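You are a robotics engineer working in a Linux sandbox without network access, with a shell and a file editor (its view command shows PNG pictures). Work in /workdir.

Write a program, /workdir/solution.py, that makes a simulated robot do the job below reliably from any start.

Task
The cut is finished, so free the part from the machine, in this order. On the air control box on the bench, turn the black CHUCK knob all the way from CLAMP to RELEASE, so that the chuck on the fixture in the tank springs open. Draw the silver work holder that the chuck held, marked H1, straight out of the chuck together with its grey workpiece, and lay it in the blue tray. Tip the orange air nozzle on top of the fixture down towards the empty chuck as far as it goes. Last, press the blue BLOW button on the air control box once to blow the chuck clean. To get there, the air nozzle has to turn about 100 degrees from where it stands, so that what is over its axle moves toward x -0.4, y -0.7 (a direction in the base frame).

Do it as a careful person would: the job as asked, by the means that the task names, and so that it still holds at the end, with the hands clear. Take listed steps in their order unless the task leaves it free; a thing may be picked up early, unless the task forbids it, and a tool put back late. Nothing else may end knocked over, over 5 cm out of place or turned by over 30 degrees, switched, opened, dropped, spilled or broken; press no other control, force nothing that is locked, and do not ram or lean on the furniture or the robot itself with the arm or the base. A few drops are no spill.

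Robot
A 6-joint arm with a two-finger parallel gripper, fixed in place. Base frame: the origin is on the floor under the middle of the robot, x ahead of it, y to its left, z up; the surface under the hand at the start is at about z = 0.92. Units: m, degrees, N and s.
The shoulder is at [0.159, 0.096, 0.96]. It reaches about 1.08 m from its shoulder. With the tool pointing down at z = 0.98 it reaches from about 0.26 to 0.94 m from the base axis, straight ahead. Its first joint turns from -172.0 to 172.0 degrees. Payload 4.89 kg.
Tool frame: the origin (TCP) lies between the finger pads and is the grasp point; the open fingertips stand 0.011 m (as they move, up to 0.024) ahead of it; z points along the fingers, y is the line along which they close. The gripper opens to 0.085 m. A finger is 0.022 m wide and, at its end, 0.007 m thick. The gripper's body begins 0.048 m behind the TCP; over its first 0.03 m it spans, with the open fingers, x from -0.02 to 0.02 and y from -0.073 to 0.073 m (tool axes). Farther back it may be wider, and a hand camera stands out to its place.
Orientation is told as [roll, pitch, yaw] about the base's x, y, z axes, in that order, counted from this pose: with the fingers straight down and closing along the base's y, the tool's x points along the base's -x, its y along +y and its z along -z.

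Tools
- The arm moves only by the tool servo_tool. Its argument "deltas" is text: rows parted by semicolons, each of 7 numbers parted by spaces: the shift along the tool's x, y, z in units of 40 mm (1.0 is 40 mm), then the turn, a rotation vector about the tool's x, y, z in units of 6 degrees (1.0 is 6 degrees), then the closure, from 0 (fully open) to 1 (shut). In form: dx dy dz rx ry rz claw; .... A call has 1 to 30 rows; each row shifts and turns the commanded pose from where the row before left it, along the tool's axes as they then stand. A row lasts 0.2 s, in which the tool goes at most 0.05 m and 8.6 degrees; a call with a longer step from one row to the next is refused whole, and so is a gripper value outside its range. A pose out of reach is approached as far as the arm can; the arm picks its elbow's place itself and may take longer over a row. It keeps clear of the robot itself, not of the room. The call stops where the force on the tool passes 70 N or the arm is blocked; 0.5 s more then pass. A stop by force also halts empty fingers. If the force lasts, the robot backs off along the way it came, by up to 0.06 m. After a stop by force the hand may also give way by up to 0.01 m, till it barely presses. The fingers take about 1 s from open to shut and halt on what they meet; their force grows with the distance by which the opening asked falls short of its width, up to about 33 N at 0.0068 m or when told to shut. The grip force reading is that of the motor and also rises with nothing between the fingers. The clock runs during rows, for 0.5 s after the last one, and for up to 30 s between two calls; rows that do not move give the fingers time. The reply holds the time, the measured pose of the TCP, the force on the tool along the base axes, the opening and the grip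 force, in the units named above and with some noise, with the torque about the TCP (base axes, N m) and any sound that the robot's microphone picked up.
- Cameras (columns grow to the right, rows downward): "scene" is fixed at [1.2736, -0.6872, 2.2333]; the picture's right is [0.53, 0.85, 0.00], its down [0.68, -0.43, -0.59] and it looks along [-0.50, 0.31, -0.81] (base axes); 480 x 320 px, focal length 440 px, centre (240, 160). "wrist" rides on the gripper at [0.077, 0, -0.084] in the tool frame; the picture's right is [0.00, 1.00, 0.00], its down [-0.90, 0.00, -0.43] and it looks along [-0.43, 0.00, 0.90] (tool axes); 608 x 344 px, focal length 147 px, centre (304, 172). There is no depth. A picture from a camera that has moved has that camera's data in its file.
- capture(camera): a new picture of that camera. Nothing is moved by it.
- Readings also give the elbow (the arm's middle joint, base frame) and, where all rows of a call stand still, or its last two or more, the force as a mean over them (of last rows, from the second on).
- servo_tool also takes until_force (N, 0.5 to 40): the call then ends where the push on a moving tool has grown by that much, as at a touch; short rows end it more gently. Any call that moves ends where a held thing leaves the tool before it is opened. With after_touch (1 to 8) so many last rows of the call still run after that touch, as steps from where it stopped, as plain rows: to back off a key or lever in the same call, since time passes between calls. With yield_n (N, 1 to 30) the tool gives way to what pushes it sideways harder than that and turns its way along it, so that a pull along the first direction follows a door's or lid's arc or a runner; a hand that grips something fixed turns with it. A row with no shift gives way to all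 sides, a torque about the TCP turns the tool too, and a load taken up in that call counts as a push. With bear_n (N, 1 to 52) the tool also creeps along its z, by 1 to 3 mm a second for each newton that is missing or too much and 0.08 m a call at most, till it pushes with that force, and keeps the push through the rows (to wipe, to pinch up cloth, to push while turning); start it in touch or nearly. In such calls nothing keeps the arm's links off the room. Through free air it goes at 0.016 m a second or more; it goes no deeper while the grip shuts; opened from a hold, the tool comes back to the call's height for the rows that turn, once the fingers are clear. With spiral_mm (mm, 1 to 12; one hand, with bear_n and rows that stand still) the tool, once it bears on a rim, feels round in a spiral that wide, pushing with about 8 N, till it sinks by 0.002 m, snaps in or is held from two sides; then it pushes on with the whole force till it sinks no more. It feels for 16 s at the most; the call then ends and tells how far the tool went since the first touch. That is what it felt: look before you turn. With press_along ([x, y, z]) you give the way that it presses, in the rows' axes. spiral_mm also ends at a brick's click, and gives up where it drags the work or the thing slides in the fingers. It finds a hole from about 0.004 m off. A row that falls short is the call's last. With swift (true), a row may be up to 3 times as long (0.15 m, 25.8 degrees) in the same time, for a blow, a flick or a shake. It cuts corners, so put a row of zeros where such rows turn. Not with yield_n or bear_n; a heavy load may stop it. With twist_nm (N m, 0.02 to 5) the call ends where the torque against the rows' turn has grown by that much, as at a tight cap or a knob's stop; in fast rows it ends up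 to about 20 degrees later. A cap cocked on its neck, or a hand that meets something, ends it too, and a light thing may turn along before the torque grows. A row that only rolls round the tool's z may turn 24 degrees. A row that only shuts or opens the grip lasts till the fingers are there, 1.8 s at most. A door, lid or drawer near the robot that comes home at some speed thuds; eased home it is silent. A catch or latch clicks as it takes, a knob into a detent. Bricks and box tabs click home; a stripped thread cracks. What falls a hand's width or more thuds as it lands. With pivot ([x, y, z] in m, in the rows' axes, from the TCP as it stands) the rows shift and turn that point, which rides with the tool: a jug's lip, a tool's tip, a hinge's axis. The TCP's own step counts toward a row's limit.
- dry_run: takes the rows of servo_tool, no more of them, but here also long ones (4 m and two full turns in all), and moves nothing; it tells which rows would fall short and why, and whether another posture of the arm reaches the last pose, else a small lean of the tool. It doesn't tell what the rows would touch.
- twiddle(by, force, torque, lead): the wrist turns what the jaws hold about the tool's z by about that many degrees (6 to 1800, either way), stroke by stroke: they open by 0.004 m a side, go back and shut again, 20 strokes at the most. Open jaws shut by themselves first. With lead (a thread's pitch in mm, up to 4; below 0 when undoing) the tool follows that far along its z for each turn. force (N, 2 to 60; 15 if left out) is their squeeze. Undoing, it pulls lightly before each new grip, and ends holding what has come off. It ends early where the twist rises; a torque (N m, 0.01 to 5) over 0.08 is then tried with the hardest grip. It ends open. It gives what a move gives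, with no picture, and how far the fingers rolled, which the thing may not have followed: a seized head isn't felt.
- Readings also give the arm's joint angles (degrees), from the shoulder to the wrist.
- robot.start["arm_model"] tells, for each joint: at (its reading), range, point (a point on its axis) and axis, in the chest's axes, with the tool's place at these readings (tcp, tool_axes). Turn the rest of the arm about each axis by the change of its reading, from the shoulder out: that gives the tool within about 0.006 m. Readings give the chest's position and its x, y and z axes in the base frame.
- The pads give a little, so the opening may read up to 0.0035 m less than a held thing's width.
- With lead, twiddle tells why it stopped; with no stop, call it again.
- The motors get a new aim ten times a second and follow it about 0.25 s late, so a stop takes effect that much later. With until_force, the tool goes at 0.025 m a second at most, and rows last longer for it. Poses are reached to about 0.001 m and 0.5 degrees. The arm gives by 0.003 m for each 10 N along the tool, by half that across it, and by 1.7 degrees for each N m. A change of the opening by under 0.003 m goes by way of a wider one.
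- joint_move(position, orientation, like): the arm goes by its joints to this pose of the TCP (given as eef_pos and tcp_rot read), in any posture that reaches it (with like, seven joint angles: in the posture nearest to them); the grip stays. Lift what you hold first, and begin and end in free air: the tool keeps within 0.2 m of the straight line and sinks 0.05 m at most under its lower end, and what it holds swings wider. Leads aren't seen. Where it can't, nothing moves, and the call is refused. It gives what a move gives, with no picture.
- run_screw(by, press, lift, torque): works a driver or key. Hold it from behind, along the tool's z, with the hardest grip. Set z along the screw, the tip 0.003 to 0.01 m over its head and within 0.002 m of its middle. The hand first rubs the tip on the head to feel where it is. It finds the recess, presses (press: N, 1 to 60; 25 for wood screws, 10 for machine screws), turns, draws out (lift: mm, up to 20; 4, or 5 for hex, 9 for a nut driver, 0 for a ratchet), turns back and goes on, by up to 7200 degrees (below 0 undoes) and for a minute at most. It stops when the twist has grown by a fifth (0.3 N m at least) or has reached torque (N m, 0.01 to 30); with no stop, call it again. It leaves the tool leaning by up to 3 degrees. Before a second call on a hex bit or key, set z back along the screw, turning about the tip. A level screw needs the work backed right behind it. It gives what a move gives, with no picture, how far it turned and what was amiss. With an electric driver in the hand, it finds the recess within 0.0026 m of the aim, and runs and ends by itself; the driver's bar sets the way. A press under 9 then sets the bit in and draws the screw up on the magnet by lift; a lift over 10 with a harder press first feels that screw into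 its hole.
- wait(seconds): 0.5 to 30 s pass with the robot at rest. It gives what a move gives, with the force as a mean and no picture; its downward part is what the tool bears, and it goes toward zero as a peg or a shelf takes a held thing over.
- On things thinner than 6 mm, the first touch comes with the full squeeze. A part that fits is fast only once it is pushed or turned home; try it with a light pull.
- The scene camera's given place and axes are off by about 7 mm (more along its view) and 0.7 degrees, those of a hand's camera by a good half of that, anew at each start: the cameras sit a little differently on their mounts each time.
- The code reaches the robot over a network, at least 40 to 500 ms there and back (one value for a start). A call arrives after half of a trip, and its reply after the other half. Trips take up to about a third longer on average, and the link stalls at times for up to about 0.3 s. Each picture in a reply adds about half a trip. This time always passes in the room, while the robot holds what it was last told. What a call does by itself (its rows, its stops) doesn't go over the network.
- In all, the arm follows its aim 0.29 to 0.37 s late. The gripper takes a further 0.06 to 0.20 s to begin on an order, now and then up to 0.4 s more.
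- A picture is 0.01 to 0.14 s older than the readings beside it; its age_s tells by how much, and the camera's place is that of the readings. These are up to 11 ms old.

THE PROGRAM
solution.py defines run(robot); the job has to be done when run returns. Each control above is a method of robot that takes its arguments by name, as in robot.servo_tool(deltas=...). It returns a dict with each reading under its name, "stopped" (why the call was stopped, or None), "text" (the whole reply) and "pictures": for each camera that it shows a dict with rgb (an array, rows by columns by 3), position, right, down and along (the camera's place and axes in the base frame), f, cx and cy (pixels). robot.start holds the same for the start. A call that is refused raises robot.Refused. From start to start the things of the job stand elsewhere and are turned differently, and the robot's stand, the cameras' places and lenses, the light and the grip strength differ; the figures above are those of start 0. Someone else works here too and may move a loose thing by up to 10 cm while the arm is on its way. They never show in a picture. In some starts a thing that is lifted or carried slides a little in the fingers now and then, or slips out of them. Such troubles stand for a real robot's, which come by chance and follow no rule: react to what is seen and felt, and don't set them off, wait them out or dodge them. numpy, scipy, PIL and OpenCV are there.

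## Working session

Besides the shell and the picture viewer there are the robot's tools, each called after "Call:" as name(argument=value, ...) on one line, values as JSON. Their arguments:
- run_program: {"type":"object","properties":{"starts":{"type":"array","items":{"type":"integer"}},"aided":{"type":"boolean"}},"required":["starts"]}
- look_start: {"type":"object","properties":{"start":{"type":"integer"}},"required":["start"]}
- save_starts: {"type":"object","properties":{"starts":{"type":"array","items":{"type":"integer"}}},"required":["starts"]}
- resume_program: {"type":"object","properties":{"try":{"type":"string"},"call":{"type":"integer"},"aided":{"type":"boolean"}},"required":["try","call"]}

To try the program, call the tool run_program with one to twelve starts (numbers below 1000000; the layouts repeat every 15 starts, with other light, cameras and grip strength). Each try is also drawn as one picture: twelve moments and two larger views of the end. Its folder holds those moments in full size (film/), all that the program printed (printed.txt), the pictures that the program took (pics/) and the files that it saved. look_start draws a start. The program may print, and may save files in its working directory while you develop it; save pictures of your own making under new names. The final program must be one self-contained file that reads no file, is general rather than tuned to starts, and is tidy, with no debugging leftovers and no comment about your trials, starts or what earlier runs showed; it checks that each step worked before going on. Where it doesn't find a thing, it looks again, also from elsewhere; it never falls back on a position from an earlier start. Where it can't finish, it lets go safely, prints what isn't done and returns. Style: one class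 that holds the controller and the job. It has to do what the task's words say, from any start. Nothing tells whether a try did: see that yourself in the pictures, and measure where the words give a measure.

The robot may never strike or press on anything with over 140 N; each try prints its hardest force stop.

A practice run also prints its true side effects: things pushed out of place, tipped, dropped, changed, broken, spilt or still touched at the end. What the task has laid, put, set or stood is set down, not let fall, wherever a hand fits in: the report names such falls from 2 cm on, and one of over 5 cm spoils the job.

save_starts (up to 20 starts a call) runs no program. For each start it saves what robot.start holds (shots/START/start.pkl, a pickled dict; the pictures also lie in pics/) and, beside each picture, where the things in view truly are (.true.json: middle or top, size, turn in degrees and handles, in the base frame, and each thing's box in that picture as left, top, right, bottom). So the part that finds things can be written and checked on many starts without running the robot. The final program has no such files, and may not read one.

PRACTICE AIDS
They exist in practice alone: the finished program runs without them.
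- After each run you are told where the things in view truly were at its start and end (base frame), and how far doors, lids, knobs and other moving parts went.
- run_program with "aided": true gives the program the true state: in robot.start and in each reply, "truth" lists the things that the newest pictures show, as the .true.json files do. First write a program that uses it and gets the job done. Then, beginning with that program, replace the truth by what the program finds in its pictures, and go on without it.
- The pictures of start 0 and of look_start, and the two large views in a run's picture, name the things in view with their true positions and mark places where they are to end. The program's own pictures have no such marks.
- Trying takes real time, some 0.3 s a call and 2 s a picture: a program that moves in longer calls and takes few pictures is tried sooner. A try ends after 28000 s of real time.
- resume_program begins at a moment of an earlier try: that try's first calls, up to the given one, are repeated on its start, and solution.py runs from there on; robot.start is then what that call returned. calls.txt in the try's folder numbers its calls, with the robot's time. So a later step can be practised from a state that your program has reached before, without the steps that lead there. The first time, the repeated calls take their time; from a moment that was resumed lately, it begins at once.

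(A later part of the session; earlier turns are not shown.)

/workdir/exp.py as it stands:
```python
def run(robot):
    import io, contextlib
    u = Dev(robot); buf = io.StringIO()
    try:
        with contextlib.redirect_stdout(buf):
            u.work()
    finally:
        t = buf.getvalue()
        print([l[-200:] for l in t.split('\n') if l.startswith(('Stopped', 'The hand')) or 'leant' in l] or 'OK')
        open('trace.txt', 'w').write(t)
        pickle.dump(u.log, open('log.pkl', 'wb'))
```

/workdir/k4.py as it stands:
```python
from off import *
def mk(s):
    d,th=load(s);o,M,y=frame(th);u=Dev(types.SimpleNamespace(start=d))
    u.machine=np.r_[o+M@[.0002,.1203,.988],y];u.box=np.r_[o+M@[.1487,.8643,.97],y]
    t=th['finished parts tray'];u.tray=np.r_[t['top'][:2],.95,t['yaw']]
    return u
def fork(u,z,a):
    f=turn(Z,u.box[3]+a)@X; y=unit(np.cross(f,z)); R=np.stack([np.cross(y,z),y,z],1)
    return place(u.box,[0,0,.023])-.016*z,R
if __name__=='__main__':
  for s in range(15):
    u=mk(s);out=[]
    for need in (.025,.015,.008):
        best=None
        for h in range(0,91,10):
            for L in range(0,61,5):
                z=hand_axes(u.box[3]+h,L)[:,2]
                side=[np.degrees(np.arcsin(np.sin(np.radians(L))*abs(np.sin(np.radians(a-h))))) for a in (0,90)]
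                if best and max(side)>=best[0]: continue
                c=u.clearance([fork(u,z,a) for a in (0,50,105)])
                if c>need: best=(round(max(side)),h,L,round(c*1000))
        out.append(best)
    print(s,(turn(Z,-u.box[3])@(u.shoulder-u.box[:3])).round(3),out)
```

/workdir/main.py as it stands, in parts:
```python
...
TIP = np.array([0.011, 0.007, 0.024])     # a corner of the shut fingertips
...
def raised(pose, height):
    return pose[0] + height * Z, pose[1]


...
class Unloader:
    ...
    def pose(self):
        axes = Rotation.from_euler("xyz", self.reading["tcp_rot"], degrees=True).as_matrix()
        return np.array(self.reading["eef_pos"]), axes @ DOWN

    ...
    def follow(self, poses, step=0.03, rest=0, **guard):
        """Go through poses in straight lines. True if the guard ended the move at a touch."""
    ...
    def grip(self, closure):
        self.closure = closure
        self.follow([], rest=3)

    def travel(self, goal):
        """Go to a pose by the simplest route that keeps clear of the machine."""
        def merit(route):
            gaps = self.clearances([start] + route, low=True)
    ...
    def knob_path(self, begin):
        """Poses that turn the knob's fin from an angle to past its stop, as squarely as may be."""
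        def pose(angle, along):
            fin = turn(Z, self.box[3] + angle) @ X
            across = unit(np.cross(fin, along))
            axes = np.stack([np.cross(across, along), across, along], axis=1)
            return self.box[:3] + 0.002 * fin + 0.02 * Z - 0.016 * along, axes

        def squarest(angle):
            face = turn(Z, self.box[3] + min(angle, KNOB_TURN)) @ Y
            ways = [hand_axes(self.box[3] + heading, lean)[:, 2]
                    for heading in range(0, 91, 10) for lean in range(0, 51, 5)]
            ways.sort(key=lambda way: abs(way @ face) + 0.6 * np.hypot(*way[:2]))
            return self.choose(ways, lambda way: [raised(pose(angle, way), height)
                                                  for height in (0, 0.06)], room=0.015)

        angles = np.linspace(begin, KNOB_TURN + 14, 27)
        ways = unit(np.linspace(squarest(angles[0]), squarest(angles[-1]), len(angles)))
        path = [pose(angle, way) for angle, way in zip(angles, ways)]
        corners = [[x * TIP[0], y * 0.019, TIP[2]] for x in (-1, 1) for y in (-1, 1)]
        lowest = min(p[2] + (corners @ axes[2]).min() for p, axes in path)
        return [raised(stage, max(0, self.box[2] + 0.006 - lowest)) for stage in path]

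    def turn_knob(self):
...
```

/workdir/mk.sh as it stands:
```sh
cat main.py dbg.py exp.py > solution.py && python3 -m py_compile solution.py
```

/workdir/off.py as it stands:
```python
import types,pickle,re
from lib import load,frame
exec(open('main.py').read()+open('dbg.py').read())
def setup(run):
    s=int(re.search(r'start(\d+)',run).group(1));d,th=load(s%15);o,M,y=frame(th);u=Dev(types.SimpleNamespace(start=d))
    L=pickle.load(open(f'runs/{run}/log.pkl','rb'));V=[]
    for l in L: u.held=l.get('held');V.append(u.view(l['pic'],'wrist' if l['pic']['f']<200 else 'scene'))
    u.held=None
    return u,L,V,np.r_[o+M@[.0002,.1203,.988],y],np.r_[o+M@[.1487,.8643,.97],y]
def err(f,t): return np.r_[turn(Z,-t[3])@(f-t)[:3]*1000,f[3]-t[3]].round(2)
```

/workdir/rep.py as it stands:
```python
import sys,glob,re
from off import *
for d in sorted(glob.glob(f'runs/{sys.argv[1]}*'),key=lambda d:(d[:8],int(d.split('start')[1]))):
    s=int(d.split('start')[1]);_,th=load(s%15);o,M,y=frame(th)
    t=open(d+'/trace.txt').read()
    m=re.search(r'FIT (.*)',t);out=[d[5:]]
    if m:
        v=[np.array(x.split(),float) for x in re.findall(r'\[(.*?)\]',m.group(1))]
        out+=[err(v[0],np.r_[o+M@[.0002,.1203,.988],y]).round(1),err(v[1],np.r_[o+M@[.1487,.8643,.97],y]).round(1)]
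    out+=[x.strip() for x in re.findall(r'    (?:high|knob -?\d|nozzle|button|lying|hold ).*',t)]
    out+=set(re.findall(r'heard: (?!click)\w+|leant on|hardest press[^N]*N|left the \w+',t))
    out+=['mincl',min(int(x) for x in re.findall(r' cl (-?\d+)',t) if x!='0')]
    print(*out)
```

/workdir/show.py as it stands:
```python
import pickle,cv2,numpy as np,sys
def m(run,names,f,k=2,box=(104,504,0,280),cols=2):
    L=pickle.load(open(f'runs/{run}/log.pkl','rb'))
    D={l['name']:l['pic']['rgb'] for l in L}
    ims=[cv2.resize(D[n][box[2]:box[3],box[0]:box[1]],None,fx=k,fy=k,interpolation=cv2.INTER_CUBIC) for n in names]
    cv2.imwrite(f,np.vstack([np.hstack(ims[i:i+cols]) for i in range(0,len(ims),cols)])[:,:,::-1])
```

```bash
cd /workdir && tail -8 runs/013_start109/calls.txt; tail -32 runs/013_start109/trace.txt | cut -c1-200; cat > solution.py <<'E'
def run(robot):
    print(robot.start["text"][:200])
    r = robot.capture(camera="scene")
    r = robot.capture(camera="wrist")
    print([t for t in r.get("truth", []) if "blow" in str(t)])
E
```

```text
65 169.2 s servo_tool
66 171.5 s servo_tool
67 175.4 s servo_tool
68 176.8 s servo_tool
69 181.5 s servo_tool
70 183.2 s servo_tool
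71 185.8 s servo_tool
72 188.3 s servo_tool
118.2 [-131.1, 428.9, -18.2] e [-0.9, 2.6, 37.7] 0.4 lean 28 cl 0 F [0.6, -0.7, -7.4] Tz 0.03 w 0.0497 30.7 stopped in row 15: touch
119.7 [-131.2, 428.6, -18.3] e [-0.1, -0.4, 2.9] 0.1 lean 28 cl 66 F [0.9, 2.3, 1.4] Tz 0.0 w 0.0497 31.5
    high 0.0176 True
121.8 [-131.5, 428.5, -18.5] e [-0.4, -0.4, 2.7] 0.1 lean 28 cl 0 F [-0.1, -0.0, -0.9] Tz 0.02 w 0.072 0.1
124.2 [-132.2, 429.9, 87.8] e [-0.6, 1.3, -3.7] 0.5 lean 29 cl 97 F [-0.2, -0.3, 0.4] Tz -0.01 w 0.072 0.0
125.7 [-132.2, 429.9, 87.8] e [-0.6, 1.3, -3.7] 0.5 lean 29 cl 0 F [0.0, -0.1, 0.0] Tz 0.0 w 0.0853 0.1
128.5 [-134.2, 457.2, 92.0] e [1.4, -1.0, 0.9] 0.4 lean 15 cl 102 F [0.4, 0.3, 0.1] Tz 0.02 w 0.0853 0.0
    pic 11
130.2 [-130.3, 398.7, 90.7] e [-3.5, -0.2, -0.4] 0.3 lean 15 cl 69 F [-0.1, -0.5, 0.2] Tz -0.01 w 0.0853 0.1
    pic 12
    lying [ 0.408 -0.257] -138 room 0.009
    pic 13
    tray [  0.4043  -0.2811   0.95   -49.5   ]
137.3 [21.3, 0.6, 108.4] e [3.7, -0.1, -0.5] 0.3 lean 38 cl 29 F [0.7, 0.0, 0.1] Tz -0.01 w 0.0853 0.1
139.8 [21.3, 0.6, 108.3] e [3.7, -0.1, -0.6] 0.2 lean 38 cl 0 F [0.1, 0.2, 0.2] Tz 0.04 w 0.0 23.1
143.8 [18.6, 1.9, 38.7] e [1.0, 1.3, -0.2] 0.3 lean 38 cl 27 F [-0.2, -0.1, 0.1] Tz 0.01 w 0.0 23.7
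145.1 [16.8, 0.6, 39.6] e [-0.8, -0.1, 0.7] 0.5 lean 38 cl 27 F [-0.1, -0.0, -0.4] Tz -0.03 w 0.0 23.5
150.9 [1.3, -33.0, 1.7] e [9.9, -10.5, 7.7] 0.3 lean 38 cl 13 F [1.1, -1.0, 1.0] Tz -0.02 w 0.0 24.3 stopped in row 26: touch
152.3 [3.4, -35.1, 6.8] e [-1.1, -0.4, 0.4] 0.3 lean 38 cl 14 F [-0.1, -0.3, -0.0] Tz 0.02 w 0.0 24.1
154.0 [6.0, -34.3, 75.8] e [1.5, 0.4, -0.6] 0.2 lean 38 cl 20 F [-0.0, 0.3, 0.2] Tz 0.01 w 0.0 23.7
156.5 [6.0, -34.3, 75.7] e [1.5, 0.4, -0.7] 0.2 lean 38 cl 0 F [0.1, -0.0, -0.1] Tz 0.04 w 0.0848 0.0
160.9 [8.9, -21.8, 83.5] e [-1.1, -1.8, -1.5] 0.3 lean 0 cl 26 F [0.5, -0.4, -0.2] Tz 0.01 w 0.0849 0.0
    pic 14
    nozzle 98
169.2 [-8.6, -63.6, 113.3] e [1.6, 1.4, 4.9] 0.3 lean 25 cl 53 F [0.2, 0.0, 0.1] Tz -0.01 w 0.0848 0.0
171.5 [-8.6, -63.6, 113.3] e [1.6, 1.4, 4.9] 0.3 lean 25 cl 0 F [-0.1, -0.0, -0.2] Tz 0.01 w 0.0 25.4
175.4 [-9.5, -66.6, 41.5] e [0.7, -1.6, -2.9] 0.3 lean 25 cl 107 F [-0.0, -0.1, 0.0] Tz -0.01 w 0.0 26.3
176.8 [-9.3, -65.2, 44.4] e [0.9, -0.1, 0.0] 0.3 lean 25 cl 107 F [-0.1, -0.5, 0.2] Tz 0.02 w 0.0 25.7
181.5 [-9.3, -64.7, 33.9] e [0.8, 0.4, 13.5] 0.5 lean 25 cl 0 F [1.2, -0.4, 2.4] Tz 0.03 w 0.0 22.2 heard: click stopped in row 21: touch
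183.2 [-9.9, -64.1, 106.2] e [0.3, 0.9, -2.2] 0.2 lean 25 cl 125 F [-0.2, 0.0, 0.3] Tz 0.01 w 0.0 25.8
185.8 [-14.6, 609.8, 245.8] e [0.4, -0.2, 2.7] 0.1 lean 0 cl 78 F [-1.2, -0.5, 0.4] Tz 0.02 w 0.0 26.2
188.3 [-14.6, 609.8, 245.8] e [0.4, -0.2, 2.7] 0.1 lean 0 cl 0 F [-0.1, 0.0, -0.0] Tz -0.01 w 0.085 0.1
```

Call:
resume_program(try="013_start109", call=69, aided=true)

```text
start 109: the program ran to its end; ended at 182 s after 2 calls; force stops 0; side effects: blow key is still touched; picture: runs/014_start109/film.png
truly, at the start (base frame, m): chuck valve middle [0.832, -0.236, 0.982], turned to 90.0 degrees (shut 0.0, open 90.0); work holder middle [0.115, -0.742, 0.915], turned 169.0 degrees; finished parts tray top [0.406, -0.281, 0.923], turned 131.0 degrees; air nozzle middle [0.201, -0.666, 0.994], turned to 0.0 degrees (shut 0.0, open 100.0); finished parts tray middle [0.406, -0.281, 0.935], turned 131.0 degrees
truly, at the end (base frame, m): chuck valve middle [0.832, -0.235, 0.982], turned to -0.0 degrees (shut 0.0, open 90.0); work holder middle [0.438, -0.292, 0.949], turned 129.0 degrees; finished parts tray top [0.406, -0.281, 0.923], turned 131.0 degrees; air nozzle middle [0.193, -0.66, 0.981], turned to 100.0 degrees (shut 0.0, open 100.0); blow button middle [0.78, -0.276, 0.972], slid to 0.0044 (shut 0.0, open 0.005); air supply valve middle [0.895, -0.174, 0.982], turned to 90.0 degrees (shut 0.0, open 90.0); hex key middle [0.919, -0.014, 0.922], turned -125.0 degrees; top drawer middle [0.576, -0.177, 0.801], slid to 0.0 (shut 0.0, open 0.42); sponge middle [0.997, -0.063, 0.936]; work holder middle [1.079, -0.202, 0.945], turned -45.0 degrees; finished parts tray middle [0.406, -0.281, 0.935], turned 131.0 degrees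; metal workpiece middle [0.388, -0.233, 0.949], turned 129.0 degrees; work holder middle [1.15, -0.16, 0.945], turned -45.0 degrees; second drawer middle [0.575, -0.176, 0.665], slid to 0.0 (shut 0.0, open 0.42); rubber stamp middle [1.11, -0.021, 0.959], turned -135.0 degrees; nail brush middle [1.025, 0.092, 0.937], turned -135.0 degrees
truly, parts that move: chuck valve turns from 0 (shut) to 90 (open) degrees: 90 at the start, -0 to 90 on the way, -0 at the end; air nozzle turns from 0 (shut) to 100 (open) degrees: 0 at the start, 0 to 100 on the way, 100 at the end; chuck turns from 0 (shut) to 360 (open) degrees: -0 at the start, -0 to -0 on the way, -0 at the end; air supply valve turns from 0 (shut) to 90 (open) degrees: 90 at the start, 90 to 90 on the way, 90 at the end; top drawer slides from 0 (shut) to 420 (open) mm: 0 at the start, 0 to 0 on the way, 0 at the end; second drawer slides from 0 (shut) to 420 (open) mm: 0 at the start, 0 to 0 on the way, 0 at the end; tank door slides from 0 (shut) to 270 (open) mm: 270 at the start, 270 to 270 on the way, 270 at the end; probe head slides from 0 (shut) to 75 (open) mm: 0 at the start, 0 to 0 on the way, 0 at the end
t: 181.5
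eef_pos: [0.7789, -0.2746, 1.0035]
tcp_rot: [0.0, -25.5, -34.9]
wrist_force: [0.9, 0.2, 2.8]
wrist_torque: [-0.04, -0.01, 0.01]
width: 0.0
grip_force: 22.0
joint angles: [-30.3, 28.8, 0.0, 84
[{'name': 'blow button', 'centre': [0.78, -0.276, 0.972], 'handles': [[0.78, -0.276, 0.977]], 'moves': 'slides', 'axis': [0.0, 0.0, -1.0], 'now': 0.0044, 'shut_open': [0.0, 0.005]}]
```

```bash
cd /workdir && grep -A22 "knob 90" runs/013_start109/trace.txt | cut -c1-200; python3 -c "
from show import *
m('013_start109',['10','11','12','13'],'/tmp/a.png',1.5,(54,554,0,344),2)"
```

```text
    knob 90 90 90
88.3 [0.7, -167.1, 35.6] e [0.7, -1.1, 2.6] 0.4 lean 21 cl 30 F [0.3, -0.8, -0.2] Tz 0.01 w 0.0848 0.0
94.0 [-0.0, -165.2, -79.0] e [-0.0, 0.8, -2.0] 0.3 lean 21 cl 47 F [0.2, -0.0, -0.4] Tz 0.01 w 0.0848 0.1
95.4 [0.8, -166.6, -77.0] e [0.8, -0.6, -0.0] 0.3 lean 21 cl 47 F [0.0, -0.0, 0.3] Tz 0.0 w 0.0848 0.0
97.3 [0.5, -166.7, -76.6] e [-0.3, -0.1, 0.4] 0.1 lean 21 cl 0 F [-0.0, -0.1, 1.4] Tz -0.03 w 0.0541 30.6
98.5 [-0.1, -165.7, -70.4] e [-0.1, 0.3, -2.4] 0.6 lean 28 cl 35 F [3.6, -0.8, -3.4] Tz -0.2 w 0.054 29.8
102.2 [-1.2, -236.3, -69.0] e [-1.2, -0.3, -1.0] 0.5 lean 28 cl 23 F [-0.1, -1.0, -6.9] Tz 0.03 w 0.0497 30.8
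104.5 [1.5, -234.5, 40.8] e [1.5, 1.5, 0.8] 0.4 lean 28 cl 50 F [-0.4, 0.2, -7.0] Tz 0.01 w 0.0497 30.6
112.6 [-131.7, 424.6, 73.0] e [-1.5, -1.7, -1.1] 0.3 lean 28 cl 26 F [0.3, 0.2, -7.2] Tz -0.02 w 0.0497 30.7
114.1 [-130.9, 426.3, 34.4] e [-0.7, 0.0, 0.3] 0.4 lean 28 cl 94 F [0.4, 0.4, -7.5] Tz -0.04 w 0.0497 30.6
    pic 10
    tray [  0.4062  -0.283    0.95   -49.5   ]
118.2 [-131.1, 428.9, -18.2] e [-0.9, 2.6, 37.7] 0.4 lean 28 cl 0 F [0.6, -0.7, -7.4] Tz 0.03 w 0.0497 30.7 stopped in row 15: touch
119.7 [-131.2, 428.6, -18.3] e [-0.1, -0.4, 2.9] 0.1 lean 28 cl 66 F [0.9, 2.3, 1.4] Tz 0.0 w 0.0497 31.5
    high 0.0176 True
121.8 [-131.5, 428.5, -18.5] e [-0.4, -0.4, 2.7] 0.1 lean 28 cl 0 F [-0.1, -0.0, -0.9] Tz 0.02 w 0.072 0.1
124.2 [-132.2, 429.9, 87.8] e [-0.6, 1.3, -3.7] 0.5 lean 29 cl 97 F [-0.2, -0.3, 0.4] Tz -0.01 w 0.072 0.0
125.7 [-132.2, 429.9, 87.8] e [-0.6, 1.3, -3.7] 0.5 lean 29 cl 0 F [0.0, -0.1, 0.0] Tz 0.0 w 0.0853 0.1
128.5 [-134.2, 457.2, 92.0] e [1.4, -1.0, 0.9] 0.4 lean 15 cl 102 F [0.4, 0.3, 0.1] Tz 0.02 w 0.0853 0.0
    pic 11
130.2 [-130.3, 398.7, 90.7] e [-3.5, -0.2, -0.4] 0.3 lean 15 cl 69 F [-0.1, -0.5, 0.2] Tz -0.01 w 0.0853 0.1
    pic 12
    lying [ 0.408 -0.257] -138 room 0.009
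```

View /tmp/a.png

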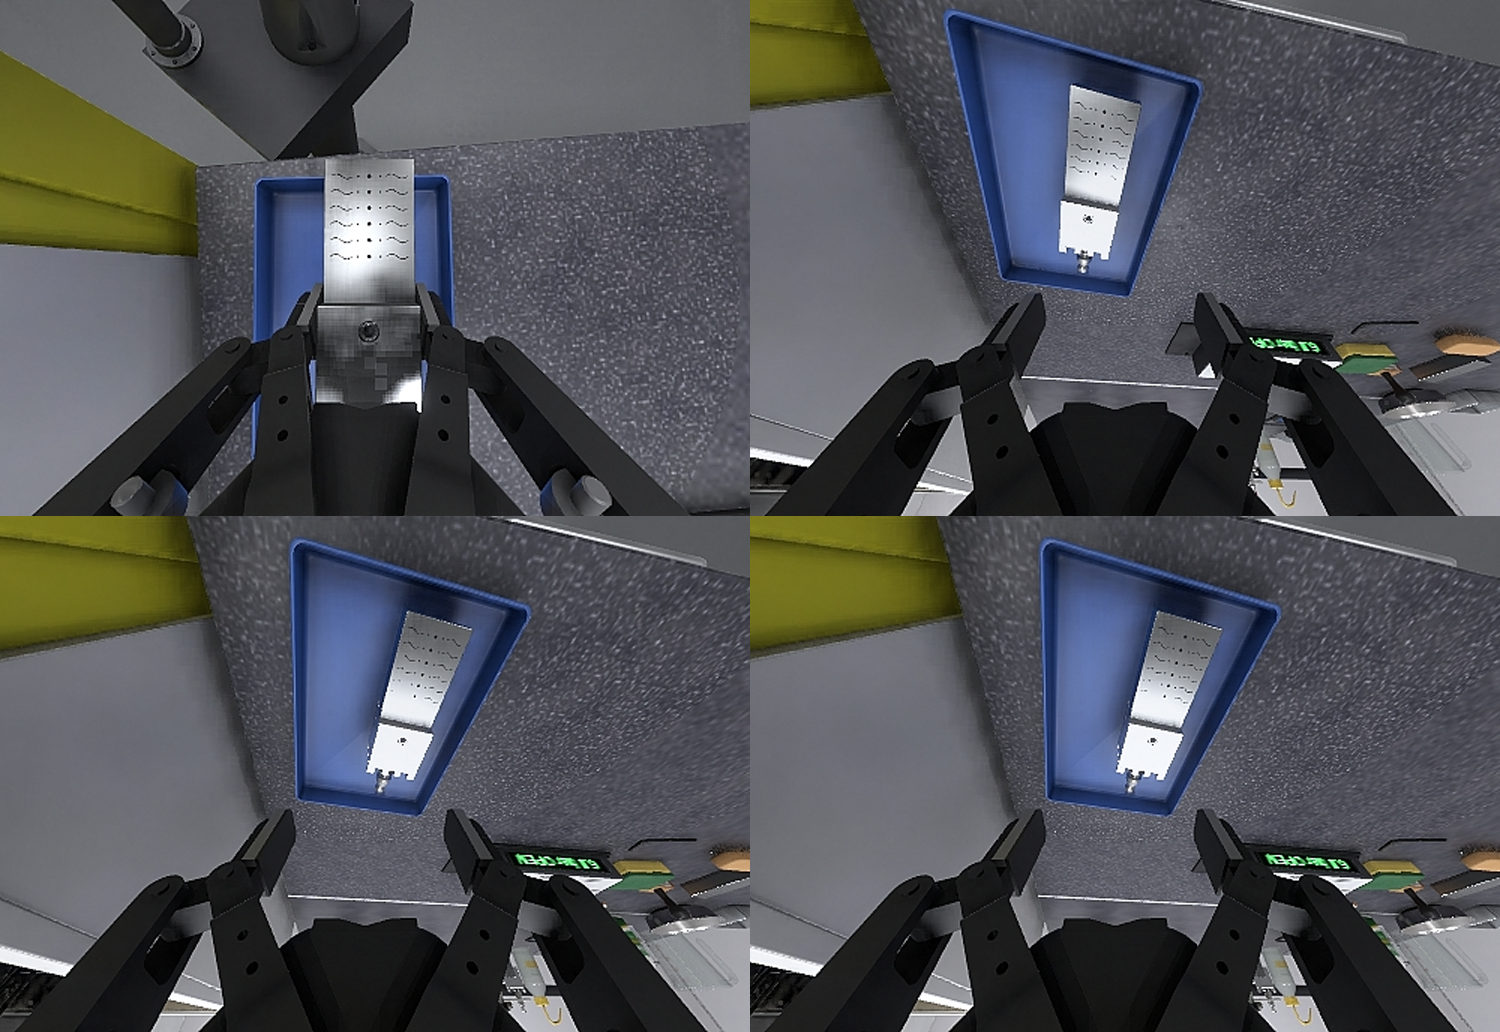

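```bash
cd /workdir && python3 - <<'E'
s=open('main.py').read()
s=s.replace('''            axes = np.stack([np.cross(across, along), across, along], axis=1)
            return self.box[:3] + 0.002 * fin + 0.02 * Z - 0.016 * along, axes
''','''            axes = np.stack([np.cross(across, along), across, along], axis=1)
            p = 0.002 * fin + 0.02 * Z - 0.016 * along
            # Leaning fingers hold the fin higher up, so that they can open above the plate.
            lowest = p[2] - np.abs(axes[2]) @ (TIP + 0.012 * Y)
            up = np.cross(fin, across)
            return self.box[:3] + p + up / up[2] * max(0, 0.007 - lowest), axes
''')
s=s.replace('''        path = [pose(angle, way) for angle, way in zip(angles, ways)]
        corners = [[x * TIP[0], y * 0.019, TIP[2]] for x in (-1, 1) for y in (-1, 1)]
        lowest = min(p[2] + (corners @ axes[2]).min() for p, axes in path)
        return [raised(stage, max(0, self.box[2] + 0.006 - lowest)) for stage in path]
''','''        return [pose(angle, way) for angle, way in zip(angles, ways)]
''')
s=s.replace('''        self.closure = closure
        self.follow([], rest=3)
''','''        self.closure = closure
        try:
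            self.follow([], rest=3)
        except RuntimeError:    # a jolt halts the fingers, and the hand gives way to it
            self.follow([], rest=3)
''')
open('main.py','w').write(s)
E
python3 fake.py 1 | cut -c1-130; sh mk.sh
```

```text
0 {'survey': 25, 'turn_k': 18, 'draw_h': 29, 'lay_ho': 49, 'tip_no': 40, 'press_': 54, 'withdr': 58} 491 (array([-0.079,  0.749]),
1 {'survey': 24, 'turn_k': 21, 'draw_h': 29, 'lay_ho': 60, 'tip_no': 37, 'press_': 17, 'withdr': 23} 502 (array([-0.16 ,  0.611]),
2 {'survey': 23, 'turn_k': 16, 'draw_h': 29, 'lay_ho': 28, 'tip_no': 34, 'press_': 23, 'withdr': 28} 494 (array([-0.066,  0.442]),
3 {'survey': 18, 'turn_k': 16, 'draw_h': 30, 'lay_ho': 55, 'tip_no': 37, 'press_': 60, 'withdr': 63} 489 (array([-0.074,  0.734]),
4 {'survey': 34, 'turn_k': 26, 'draw_h': 23, 'lay_ho': 27, 'tip_no': 14, 'press_': 53, 'withdr': 78} 424 (array([-0.12 ,  0.411]),
5 {'survey': 23, 'turn_k': 17, 'draw_h': 30, 'lay_ho': 60, 'tip_no': 42, 'press_': 17, 'withdr': 22} 519 (array([-0.155,  0.634]),
6 {'survey': 23, 'turn_k': 15, 'draw_h': 25, 'lay_ho': 34, 'tip_no': 33, 'press_': 65, 'withdr': 68} 480 (array([-0.056,  0.631]),
7 {'survey': 26, 'turn_k': 22, 'draw_h': 31, 'lay_ho': 23, 'tip_no': 36, 'press_': 19, 'withdr': 24} 506 (array([-0.166,  0.428]),
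8 {'survey': 25, 'turn_k': 16, 'draw_h': 32, 'lay_ho': 27, 'tip_no': 35, 'press_': 16, 'withdr': 21} 471 (array([-0.048,  0.357]),
9 {'survey': 38, 'turn_k': 31, 'draw_h': 23, 'lay_ho': 53, 'tip_no': 31, 'press_': 78, 'withdr': 78} 434 (array([-0.14 ,  0.679]),
10 {'survey': 30, 'turn_k': 17, 'draw_h': 23, 'lay_ho': 35, 'tip_no': 33, 'press_': 72, 'withdr': 78} 438 (array([-0.072,  0.708])
11 {'survey': 23, 'turn_k': 15, 'draw_h': 25, 'lay_ho': 34, 'tip_no': 33, 'press_': 65, 'withdr': 68} 476 (array([-0.092,  0.611])
12 {'survey': 19, 'turn_k': 15, 'draw_h': 31, 'lay_ho': 49, 'tip_no': 41, 'press_': 16, 'withdr': 21} 514 (array([-0.068,  0.6  ])
13 {'survey': 23, 'turn_k': 16, 'draw_h': 31, 'lay_ho': 40, 'tip_no': 45, 'press_': 19, 'withdr': 24} 506 (array([-0.097,  0.477])
14 {'survey': 25, 'turn_k': 16, 'draw_h': 32, 'lay_ho': 60, 'tip_no': 39, 'press_': 16, 'withdr': 21} 512 (array([-0.154,  0.678])
```

Call:
run_program(starts=[118,133,110,106,113])

```text
start 118: the program ran to its end; ended at 248 s after 80 calls; force stops 0; side effects: none; picture: runs/015_start118/film.png
truly, at the start (base frame, m): chuck valve middle [0.806, 0.671, 0.982], turned to 90.0 degrees (shut 0.0, open 90.0); work holder middle [0.656, -0.193, 0.915], turned -146.0 degrees; finished parts tray top [0.559, 0.404, 0.923], turned 99.0 degrees; air nozzle middle [0.663, -0.079, 0.994], turned to 0.0 degrees (shut 0.0, open 100.0); blow button middle [0.797, 0.606, 0.977], slid to -0.0 (shut 0.0, open 0.005)
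truly, at the end (base frame, m): chuck valve middle [0.805, 0.672, 0.982], turned to -0.0 degrees (shut 0.0, open 90.0); work holder middle [0.555, 0.439, 0.949], turned -81.0 degrees; finished parts tray top [0.559, 0.404, 0.923], turned 99.0 degrees; air nozzle middle [0.653, -0.081, 0.981], turned to 100.0 degrees (shut 0.0, open 100.0); blow button middle [0.797, 0.606, 0.977], slid to -0.0 (shut 0.0, open 0.005); metal workpiece middle [0.567, 0.363, 0.949], turned -81.0 degrees; finished parts tray middle [0.559, 0.404, 0.935], turned 99.0 degrees
truly, parts that move: chuck valve turns from 0 (shut) to 90 (open) degrees: 90 at the start, -0 to 90 on the way, -0 at the end; air nozzle turns from 0 (shut) to 100 (open) degrees: 0 at the start, 0 to 100 on the way, 100 at the end; blow button slides from 0 (shut) to 5 (open) mm: -0 at the start, -0 to 4.3 on the way, -0 at the end; chuck turns from 0 (shut) to 360 (open) degrees: -0 at the start, -0 to -0 on the way, -0 at the end; clamp screw turns from 0 (shut) to 180 (open) degrees: 0 at the start, 0 to 0 on the way, 0 at the end; air supply valve turns from 0 (shut) to 90 (open) degrees: 90 at the start, 90 to 90 on the way, 90 at the end; tank door slides from 0 (shut) to 270 (open) mm: 270 at the start, 270 to 270 on the way, 270 at the end
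OK

start 133: the program ran to its end; ended at 215 s after 74 calls; force stops 0; side effects: none; picture: runs/015_start133/film.png
truly, at the start (base frame, m): chuck valve middle [0.806, 0.671, 0.982], turned to 90.0 degrees (shut 0.0, open 90.0); work holder middle [0.656, -0.193, 0.915], turned -146.0 degrees; finished parts tray top [0.559, 0.404, 0.923], turned 99.0 degrees; air nozzle middle [0.663, -0.079, 0.994], turned to 0.0 degrees (shut 0.0, open 100.0); blow button middle [0.797, 0.606, 0.977], slid to -0.0 (shut 0.0, open 0.005); finished parts tray middle [0.559, 0.404, 0.935], turned 99.0 degrees
truly, at the end (base frame, m): chuck valve middle [0.805, 0.672, 0.982], turned to -0.0 degrees (shut 0.0, open 90.0); work holder middle [0.575, 0.43, 0.949], turned -78.0 degrees; finished parts tray top [0.559, 0.404, 0.923], turned 99.0 degrees; air nozzle middle [0.653, -0.081, 0.981], turned to 100.0 degrees (shut 0.0, open 100.0); blow button middle [0.797, 0.606, 0.977], slid to -0.0 (shut 0.0, open 0.005); metal workpiece middle [0.589, 0.354, 0.949], turned -78.0 degrees; finished parts tray middle [0.559, 0.404, 0.935], turned 99.0 degrees
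truly, parts that move: chuck valve turns from 0 (shut) to 90 (open) degrees: 90 at the start, -0 to 90 on the way, -0 at the end; air nozzle turns from 0 (shut) to 100 (open) degrees: 0 at the start, 0 to 100 on the way, 100 at the end; blow button slides from 0 (shut) to 5 (open) mm: -0 at the start, -0 to 4.4 on the way, -0 at the end; chuck turns from 0 (shut) to 360 (open) degrees: -0 at the start, -0 to -0 on the way, -0 at the end; clamp screw turns from 0 (shut) to 180 (open) degrees: 0 at the start, 0 to 0 on the way, 0 at the end; air supply valve turns from 0 (shut) to 90 (open) degrees: 90 at the start, 90 to 90 on the way, 90 at the end; tank door slides from 0 (shut) to 270 (open) mm: 270 at the start, 270 to 270 on the way, 270 at the end
OK

start 110: the program ran to its end; ended at 217 s after 80 calls; force stops 0; side effects: none; picture: runs/015_start110/film.png
truly, at the start (base frame, m): chuck valve middle [0.856, 0.621, 0.982], turned to 90.0 degrees (shut 0.0, open 90.0); work holder middle [0.706, -0.243, 0.915], turned -146.0 degrees; finished parts tray top [0.551, 0.511, 0.923], turned 75.0 degrees; air nozzle middle [0.713, -0.129, 0.994], turned to 0.0 degrees (shut 0.0, open 100.0); blow button middle [0.847, 0.556, 0.977], slid to -0.0 (shut 0.0, open 0.005)
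truly, at the end (base frame, m): chuck valve middle [0.855, 0.622, 0.982], turned to -0.0 degrees (shut 0.0, open 90.0); work holder middle [0.561, 0.477, 0.949], turned 73.0 degrees; air nozzle middle [0.703, -0.131, 0.981], turned to 100.0 degrees (shut 0.0, open 100.0); blow button middle [0.847, 0.556, 0.977], slid to -0.0 (shut 0.0, open 0.005); finished parts tray middle [0.551, 0.511, 0.935], turned 75.0 degrees; metal workpiece middle [0.581, 0.552, 0.949], turned 73.0 degrees
truly, parts that move: chuck valve turns from 0 (shut) to 90 (open) degrees: 90 at the start, -0 to 90 on the way, -0 at the end; air nozzle turns from 0 (shut) to 100 (open) degrees: 0 at the start, 0 to 100 on the way, 100 at the end; blow button slides from 0 (shut) to 5 (open) mm: -0 at the start, -0 to 4.4 on the way, -0 at the end; chuck turns from 0 (shut) to 360 (open) degrees: -0 at the start, -0 to -0 on the way, -0 at the end; clamp screw turns from 0 (shut) to 180 (open) degrees: 0 at the start, 0 to 0 on the way, 0 at the end; air supply valve turns from 0 (shut) to 90 (open) degrees: 90 at the start, 90 to 90 on the way, 90 at the end; tank door slides from 0 (shut) to 270 (open) mm: 270 at the start, 270 to 270 on the way, 270 at the end; top drawer slides from 0 (shut) to 420 (open) mm: 0 at the start, 0 to 0 on the way, 0 at the end
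OK

start 106: the program ran to its end; ended at 241 s after 87 calls; force stops 0; side effects: none; picture: runs/015_start106/film.png
truly, at the start (base frame, m): chuck valve middle [1.045, -0.166, 0.982], turned to 90.0 degrees (shut 0.0, open 90.0); work holder middle [0.327, -0.671, 0.915], turned 169.0 degrees; finished parts tray top [0.731, -0.041, 0.923], turned 145.0 degrees; air nozzle middle [0.413, -0.595, 0.994], turned to 0.0 degrees (shut 0.0, open 100.0); blow button middle [0.992, -0.205, 0.977], slid to -0.0 (shut 0.0, open 0.005)
truly, at the end (base frame, m): chuck valve middle [1.045, -0.164, 0.982], turned to -0.0 degrees (shut 0.0, open 90.0); work holder middle [0.694, -0.021, 0.949], turned -36.0 degrees; finished parts tray top [0.731, -0.041, 0.923], turned 145.0 degrees; air nozzle middle [0.405, -0.589, 0.981], turned to 100.0 degrees (shut 0.0, open 100.0); blow button middle [0.992, -0.205, 0.977], slid to -0.0 (shut 0.0, open 0.005); metal workpiece middle [0.757, -0.066, 0.949], turned -36.0 degrees; finished parts tray middle [0.731, -0.041, 0.935], turned 145.0 degrees
truly, parts that move: chuck valve turns from 0 (shut) to 90 (open) degrees: 90 at the start, -0 to 90 on the way, -0 at the end; air nozzle turns from 0 (shut) to 100 (open) degrees: 0 at the start, 0 to 100 on the way, 100 at the end; blow button slides from 0 (shut) to 5 (open) mm: -0 at the start, -0 to 4.1 on the way, -0 at the end; chuck turns from 0 (shut) to 360 (open) degrees: -0 at the start, -0 to -0 on the way, -0 at the end; clamp screw turns from 0 (shut) to 180 (open) degrees: 0 at the start, 0 to 0 on the way, 0 at the end; air supply valve turns from 0 (shut) to 90 (open) degrees: 90 at the start, 90 to 90 on the way, 90 at the end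; tank door slides from 0 (shut) to 270 (open) mm: 270 at the start, 270 to 270 on the way, 270 at the end; top drawer slides from 0 (shut) to 420 (open) mm: 0 at the start, 0 to 0 on the way, 0 at the end
OK

start 113: the program ran to its end; ended at 230 s after 81 calls; force stops 0; side effects: none; picture: runs/015_start113/film.png
truly, at the start (base frame, m): chuck valve middle [1.045, -0.095, 0.982], turned to 90.0 degrees (shut 0.0, open 90.0); work holder middle [0.327, -0.6, 0.915], turned 169.0 degrees; finished parts tray top [0.631, -0.229, 0.923], turned -43.0 degrees; air nozzle middle [0.413, -0.525, 0.994], turned to 0.0 degrees (shut 0.0, open 100.0); blow button middle [0.992, -0.134, 0.977], slid to -0.0 (shut 0.0, open 0.005)
truly, at the end (base frame, m): chuck valve middle [1.045, -0.093, 0.982], turned to -0.0 degrees (shut 0.0, open 90.0); work holder middle [0.654, -0.253, 0.949], turned 137.0 degrees; finished parts tray top [0.631, -0.229, 0.923], turned -43.0 degrees; air nozzle middle [0.405, -0.518, 0.981], turned to 100.0 degrees (shut 0.0, open 100.0); blow button middle [0.992, -0.134, 0.977], slid to -0.0 (shut 0.0, open 0.005); metal workpiece middle [0.598, -0.199, 0.949], turned 137.0 degrees; finished parts tray middle [0.631, -0.229, 0.935], turned -43.0 degrees
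truly, parts that move: chuck valve turns from 0 (shut) to 90 (open) degrees: 90 at the start, -0 to 90 on the way, -0 at the end; air nozzle turns from 0 (shut) to 100 (open) degrees: 0 at the start, 0 to 100 on the way, 100 at the end; blow button slides from 0 (shut) to 5 (open) mm: -0 at the start, -0 to 4.6 on the way, -0 at the end; chuck turns from 0 (shut) to 360 (open) degrees: -0 at the start, -0 to -0 on the way, -0 at the end; clamp screw turns from 0 (shut) to 180 (open) degrees: 0 at the start, 0 to 0 on the way, 0 at the end; air supply valve turns from 0 (shut) to 90 (open) degrees: 90 at the start, 90 to 90 on the way, 90 at the end; tank door slides from 0 (shut) to 270 (open) mm: 270 at the start, 270 to 270 on the way, 270 at the end
OK
```

```bash
cd /workdir && python3 rep.py 015; for r in 118 133 110 106 113; do echo $r; grep -B2 -A1 -m1 "click" runs/015_start$r/trace.txt | cut -c1-150; done; grep -A45 -m1 "click" runs/015_start106/trace.txt | cut -c1-150
```

```text
015_start106 [-0.5  1.8 -0.6  0. ] [-0.8  0.6  0.2  0. ] knob 92 92 92 high 0.0185 True lying [ 0.732 -0.049] 54 room 0.020 nozzle 98 mincl 17
015_start110 [-0.6  0.9 -1.   0.1] [ 0.2 -0.3 -0.5  0. ] knob 89 88 92 high 0.0005 True lying [0.573 0.522] 165 room 0.011 nozzle 97 mincl 16
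015_start113 [-0.6  0.8 -0.9  0.1] [ 0.2  0.1 -0.7  0.1] knob 91 91 92 high 0.0010 True lying [ 0.621 -0.221] -132 room 0.014 nozzle 97 mincl 15
015_start118 [-0.9  1.2 -0.5  0.2] [ 0.3 -0.4 -0.3  0. ] knob 90 88 94 high 0.0118 True lying [0.563 0.393] 9 room 0.016 nozzle 97 mincl 15
015_start133 [-1.   0.8 -1.1  0.1] [-0.2 -0.3 -0.4 -0.1] knob 90 88 90 high 0.0005 True lying [0.583 0.385] 9 room 0.005 nozzle 98 mincl 15
118
90.8 [-9.7, -2.9, 34.4] e [0.1, 0.1, -0.5] 0.7 lean 50 cl 0 F [0.6, 0.4, 1.4] Tz 0.09 w 0.0119 23.4
95.9 [-11.3, 0.1, 37.2] e [1.7, 2.1, -2.2] 1.2 lean 42 cl 20 F [5.1, 10.2, -0.5] Tz -0.06 w 0.0158 24.2
99.0 [-14.5, -4.1, 41.7] e [-1.0, 1.8, 2.4] 1.0 lean 40 cl 15 F [-1.3, 4.9, 3.9] Tz -0.12 w 0.0149 23.4 heard: click
102.0 [-15.4, -4.4, 42.5] e [-1.9, 1.5, 3.2] 1.3 lean 40 cl 0 F [-0.1, 0.2, 0.7] Tz -0.02 w 0.0238 0.0
133
81.3 [-10.6, -2.9, 34.6] e [-0.1, -0.0, -0.2] 1.2 lean 50 cl 0 F [0.7, -0.2, 0.6] Tz 0.34 w 0.0118 37.9
86.9 [-10.9, -0.5, 37.8] e [2.1, 1.5, -1.5] 1.4 lean 42 cl 20 F [9.8, 6.7, -1.7] Tz -0.22 w 0.0159 37.7
89.7 [-13.9, -3.7, 42.5] e [-0.4, 2.2, 3.2] 0.7 lean 40 cl 15 F [1.3, 4.6, 4.1] Tz -0.16 w 0.0142 37.8 heard: click
92.0 [-13.8, -3.6, 42.9] e [-0.3, 2.3, 3.6] 0.6 lean 40 cl 0 F [-0.4, -0.2, 0.6] Tz -0.01 w 0.0239 0.1
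110
77.5 [-9.5, -2.8, 34.6] e [0.5, -0.3, -0.4] 0.7 lean 50 cl 0 F [1.2, -1.5, 2.2] Tz 0.12 w 0.012 29.7
82.6 [-8.5, -2.7, 36.3] e [1.7, 2.2, -1.9] 1.4 lean 44 cl 32 F [2.7, 0.5, -1.0] Tz -0.28 w 0.0151 29.9
85.3 [-10.4, -5.1, 38.2] e [1.1, 4.1, -1.2] 1.2 lean 45 cl 16 F [5.3, 6.2, 2.3] Tz -0.43 w 0.0185 30.0 heard: click
87.8 [-10.3, -4.8, 39.0] e [1.2, 4.4, -0.4] 1.5 lean 45 cl 0 F [0.3, 0.3, 2.2] Tz 0.01 w 0.0236 0.0
106
108.6 [-10.2, -0.2, 31.9] e [0.9, -0.5, 0.6] 0.2 lean 50 cl 0 F [-0.3, -0.5, 3.0] Tz 0.0 w 0.0089 21.5
112.9 [-6.4, -4.7, 35.4] e [1.9, 0.8, -2.2] 0.9 lean 42 cl 31 F [4.8, -0.3, -1.0] Tz -0.27 w 0.0144 23.8
115.6 [-6.3, -7.9, 37.1] e [2.2, 1.8, -1.8] 1.2 lean 45 cl 25 F [5.1, 4.0, 0.4] Tz -0.39 w 0.0183 23.8 heard: click
117.5 [-6.7, -7.5, 38.0] e [1.7, 2.2, -0.9] 1.2 lean 45 cl 0 F [0.4, 0.6, 1.8] Tz -0.03 w 0.0237 0.1
113
82.2 [-10.4, -0.1, 32.6] e [0.6, -0.4, 0.0] 0.2 lean 50 cl 0 F [-0.5, 1.6, 11.3] Tz 0.08 w 0.0087 35.7
88.2 [-7.3, -1.3, 37.1] e [1.5, 2.0, -1.4] 1.5 lean 36 cl 31 F [6.7, 12.1, 9.5] Tz -0.15 w 0.0145 36.4
90.3 [-6.8, -2.7, 37.6] e [1.0, 4.0, -1.4] 13.9 lean 35 cl 18 F [-0.1, 2.0, 1.6] Tz -0.14 w 0.0145 35.6 heard: click stopped in row 7: the torque grew
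92.2 [-6.6, -3.2, 38.8] e [0.3, -0.4, 1.2] 1.6 lean 35 cl 0 F [0.5, 0.3, 2.5] Tz -0.04 w 0.0242 0.2
115.6 [-6.3, -7.9, 37.1] e [2.2, 1.8, -1.8] 1.2 lean 45 cl 25 F [5.1, 4.0, 0.4] Tz -0.39 w 0.0183 23.8 heard: click
117.5 [-6.7, -7.5, 38.0] e [1.7, 2.2, -0.9] 1.2 lean 45 cl 0 F [0.4, 0.6, 1.8] Tz -0.03 w 0.0237 0.1
119.2 [-8.5, -8.8, 98.1] e [-0.0, 0.9, -0.8] 0.3 lean 45 cl 20 F [0.0, 0.3, 0.4] Tz 0.0 w 0.0237 0.0
121.3 [-8.4, -9.8, 98.4] e [0.0, -0.0, -0.5] 0.3 lean 45 cl 0 F [0.1, -0.1, 0.0] Tz -0.01 w 0.0854 0.1
    pic 13
127.6 [-20.5, 0.8, 109.0] e [-0.5, 0.8, -1.0] 0.2 lean 40 cl 23 F [0.6, 0.4, 0.4] Tz -0.01 w 0.0854 0.0
    pic 14
    knob 92 92 92
137.2 [3.6, -167.0, 30.2] e [3.6, -1.1, -2.9] 0.4 lean 7 cl 34 F [0.1, -0.1, -0.6] Tz -0.01 w 0.0854 0.1
142.7 [0.3, -165.8, -77.7] e [0.3, 0.1, -0.8] 0.4 lean 7 cl 69 F [0.1, -0.5, -0.2] Tz 0.02 w 0.0854 0.0
144.8 [0.4, -166.0, -77.3] e [0.1, -0.1, 0.4] 0.3 lean 7 cl 0 F [0.3, 0.0, 0.1] Tz 0.03 w 0.05 23.8
145.9 [0.6, -165.7, -70.1] e [0.6, 0.3, -2.1] 0.1 lean 0 cl 79 F [-0.4, -1.0, -7.2] Tz 0.01 w 0.05 23.8
149.6 [-0.8, -236.8, -67.3] e [-0.8, -0.8, 0.7] 0.5 lean 0 cl 77 F [-0.1, 0.2, -6.8] Tz -0.04 w 0.05 23.7
151.9 [1.1, -236.0, 40.1] e [1.1, 0.0, 0.1] 0.2 lean 0 cl 59 F [0.0, 0.2, -6.8] Tz -0.02 w 0.05 23.1
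160.9 [-155.6, 602.9, 73.2] e [0.6, -0.2, -0.4] 0.3 lean 0 cl 39 F [0.3, 0.5, -7.6] Tz -0.02 w 0.0496 23.0
162.4 [-156.1, 604.1, 33.5] e [-0.0, 1.0, -0.1] 0.2 lean 0 cl 43 F [0.1, 0.1, -7.5] Tz 0.0 w 0.0496 22.8
    pic 15
    tray [  0.73    -0.0404   0.95   -34.5   ]
166.5 [-156.8, 604.1, -17.8] e [-0.6, 1.0, 38.6] 0.2 lean 0 cl 0 F [0.0, 0.0, -4.2] Tz 0.02 w 0.0496 22.9 stopped in row 16: touch
168.0 [-156.8, 604.1, -17.9] e [0.0, 0.0, 2.9] 0.1 lean 0 cl 43 F [-0.3, -0.5, 1.5] Tz -0.03 w 0.0496 22.9
    high 0.0185 True
170.5 [-156.7, 604.2, -17.8] e [0.1, 0.1, 3.0] 0.1 lean 0 cl 0 F [0.1, -0.0, -0.9] Tz 0.01 w 0.0725 0.0
172.8 [-157.1, 603.5, 88.5] e [-0.4, -0.7, -3.7] 0.0 lean 0 cl 42 F [-0.3, -0.1, 0.4] Tz -0.01 w 0.0725 0.1
174.5 [-157.1, 603.5, 88.5] e [-0.4, -0.7, -3.7] 0.0 lean 0 cl 0 F [0.0, -0.1, 0.1] Tz -0.02 w 0.0848 0.0
180.1 [-176.8, 627.3, 91.0] e [-0.3, 0.5, 0.4] 0.4 lean 15 cl 63 F [0.1, 0.1, 0.2] Tz -0.03 w 0.0848 0.0
    pic 16
181.7 [-137.0, 580.1, 90.1] e [0.1, -1.4, -0.5] 0.2 lean 15 cl 148 F [0.5, -0.1, -0.0] Tz 0.0 w 0.0848 0.0
    pic 17
    lying [ 0.732 -0.049] 54 room 0.020
    pic 18
    tray [  0.7303  -0.0409   0.95   -36.    ]
190.7 [13.3, 0.9, 105.4] e [-1.3, 1.2, -3.3] 0.4 lean 53 cl 43 F [-0.0, 0.0, 0.0] Tz -0.02 w 0.0848 0.0
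193.0 [13.4, 0.8, 105.5] e [-1.3, 1.1, -3.2] 0.4 lean 53 cl 0 F [0.0, 0.1, 0.1] Tz -0.01 w 0.0 17.8
196.9 [15.5, -1.0, 40.1] e [0.9, -0.7, 1.4] 0.2 lean 53 cl 36 F [-0.2, -0.0, 0.0] Tz -0.03 w 0.0 17.4
198.2 [14.5, -0.0, 38.3] e [-0.1, 0.2, -0.4] 0.2 lean 53 cl 36 F [-0.2, -0.1, 0.1] Tz 0.03 w 0.0 17.2
204.1 [-4.8, -35.2, 1.8] e [8.8, -11.0, 8.0] 0.3 lean 53 cl 38 F [0.6, -0.7, 0.1] Tz 0.0 w 0.0 17.3 stopped in row 26: touch
205.4 [0.4, -35.6, 6.9] e [0.9, 0.8, 0.6] 0.4 lean 53 cl 62 F [0.2, 0.1, -0.0] Tz -0.03 w 0.0 16.8
207.1 [-0.5, -36.3, 77.8] e [0.0, 0.1, 1.5] 0.5 lean 53 cl 65 F [0.1, 0.1, 0.2] Tz 0.05 w 0.0 17.3
209.6 [-0.5, -36.4, 77.6] e [0.0, -0.0, 1.3] 0.4 lean 53 cl 0 F [-0.0, -0.0, 0.2] Tz 0.01 w 0.0852 0.1
214.1 [10.4, -19.7, 82.3] e [0.4, 0.3, -2.7] 0.2 lean 0 cl 70 F [0.6, -0.1, -0.4] Tz -0.01 w 0.0852 0.0
    pic 19
    nozzle 98
222.4 [-12.4, -66.5, 111.5] e [0.1, -1.0, 3.2] 0.3 lean 30 cl 17 F [0.6, 0.5, -0.2] Tz 0.02 w 0.0852 0.0
224.7 [-12.3, -66.5, 111.5] e [0.1, -1.1, 3.2] 0.4 lean 30 cl 0 F [0.1, 0.1, 0.0] Tz 0.0 w 0.0001 17.9
228.7 [-11.5, -65.1, 43.5] e [0.9, 0.4, -0.8] 0.4 lean 30 cl 31 F [-0.2, 0.0, -0.1] Tz 0.01 w 0.0001 18.5
233.5 [-12.2, -65.6, 33.3] e [0.2, -0.2, 13.0] 0.4 lean 30 cl 0 F [0.6, 0.4, 2.5] Tz 0.01 w 0.0001 14.1 heard: click stopped in row 21: touch
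```

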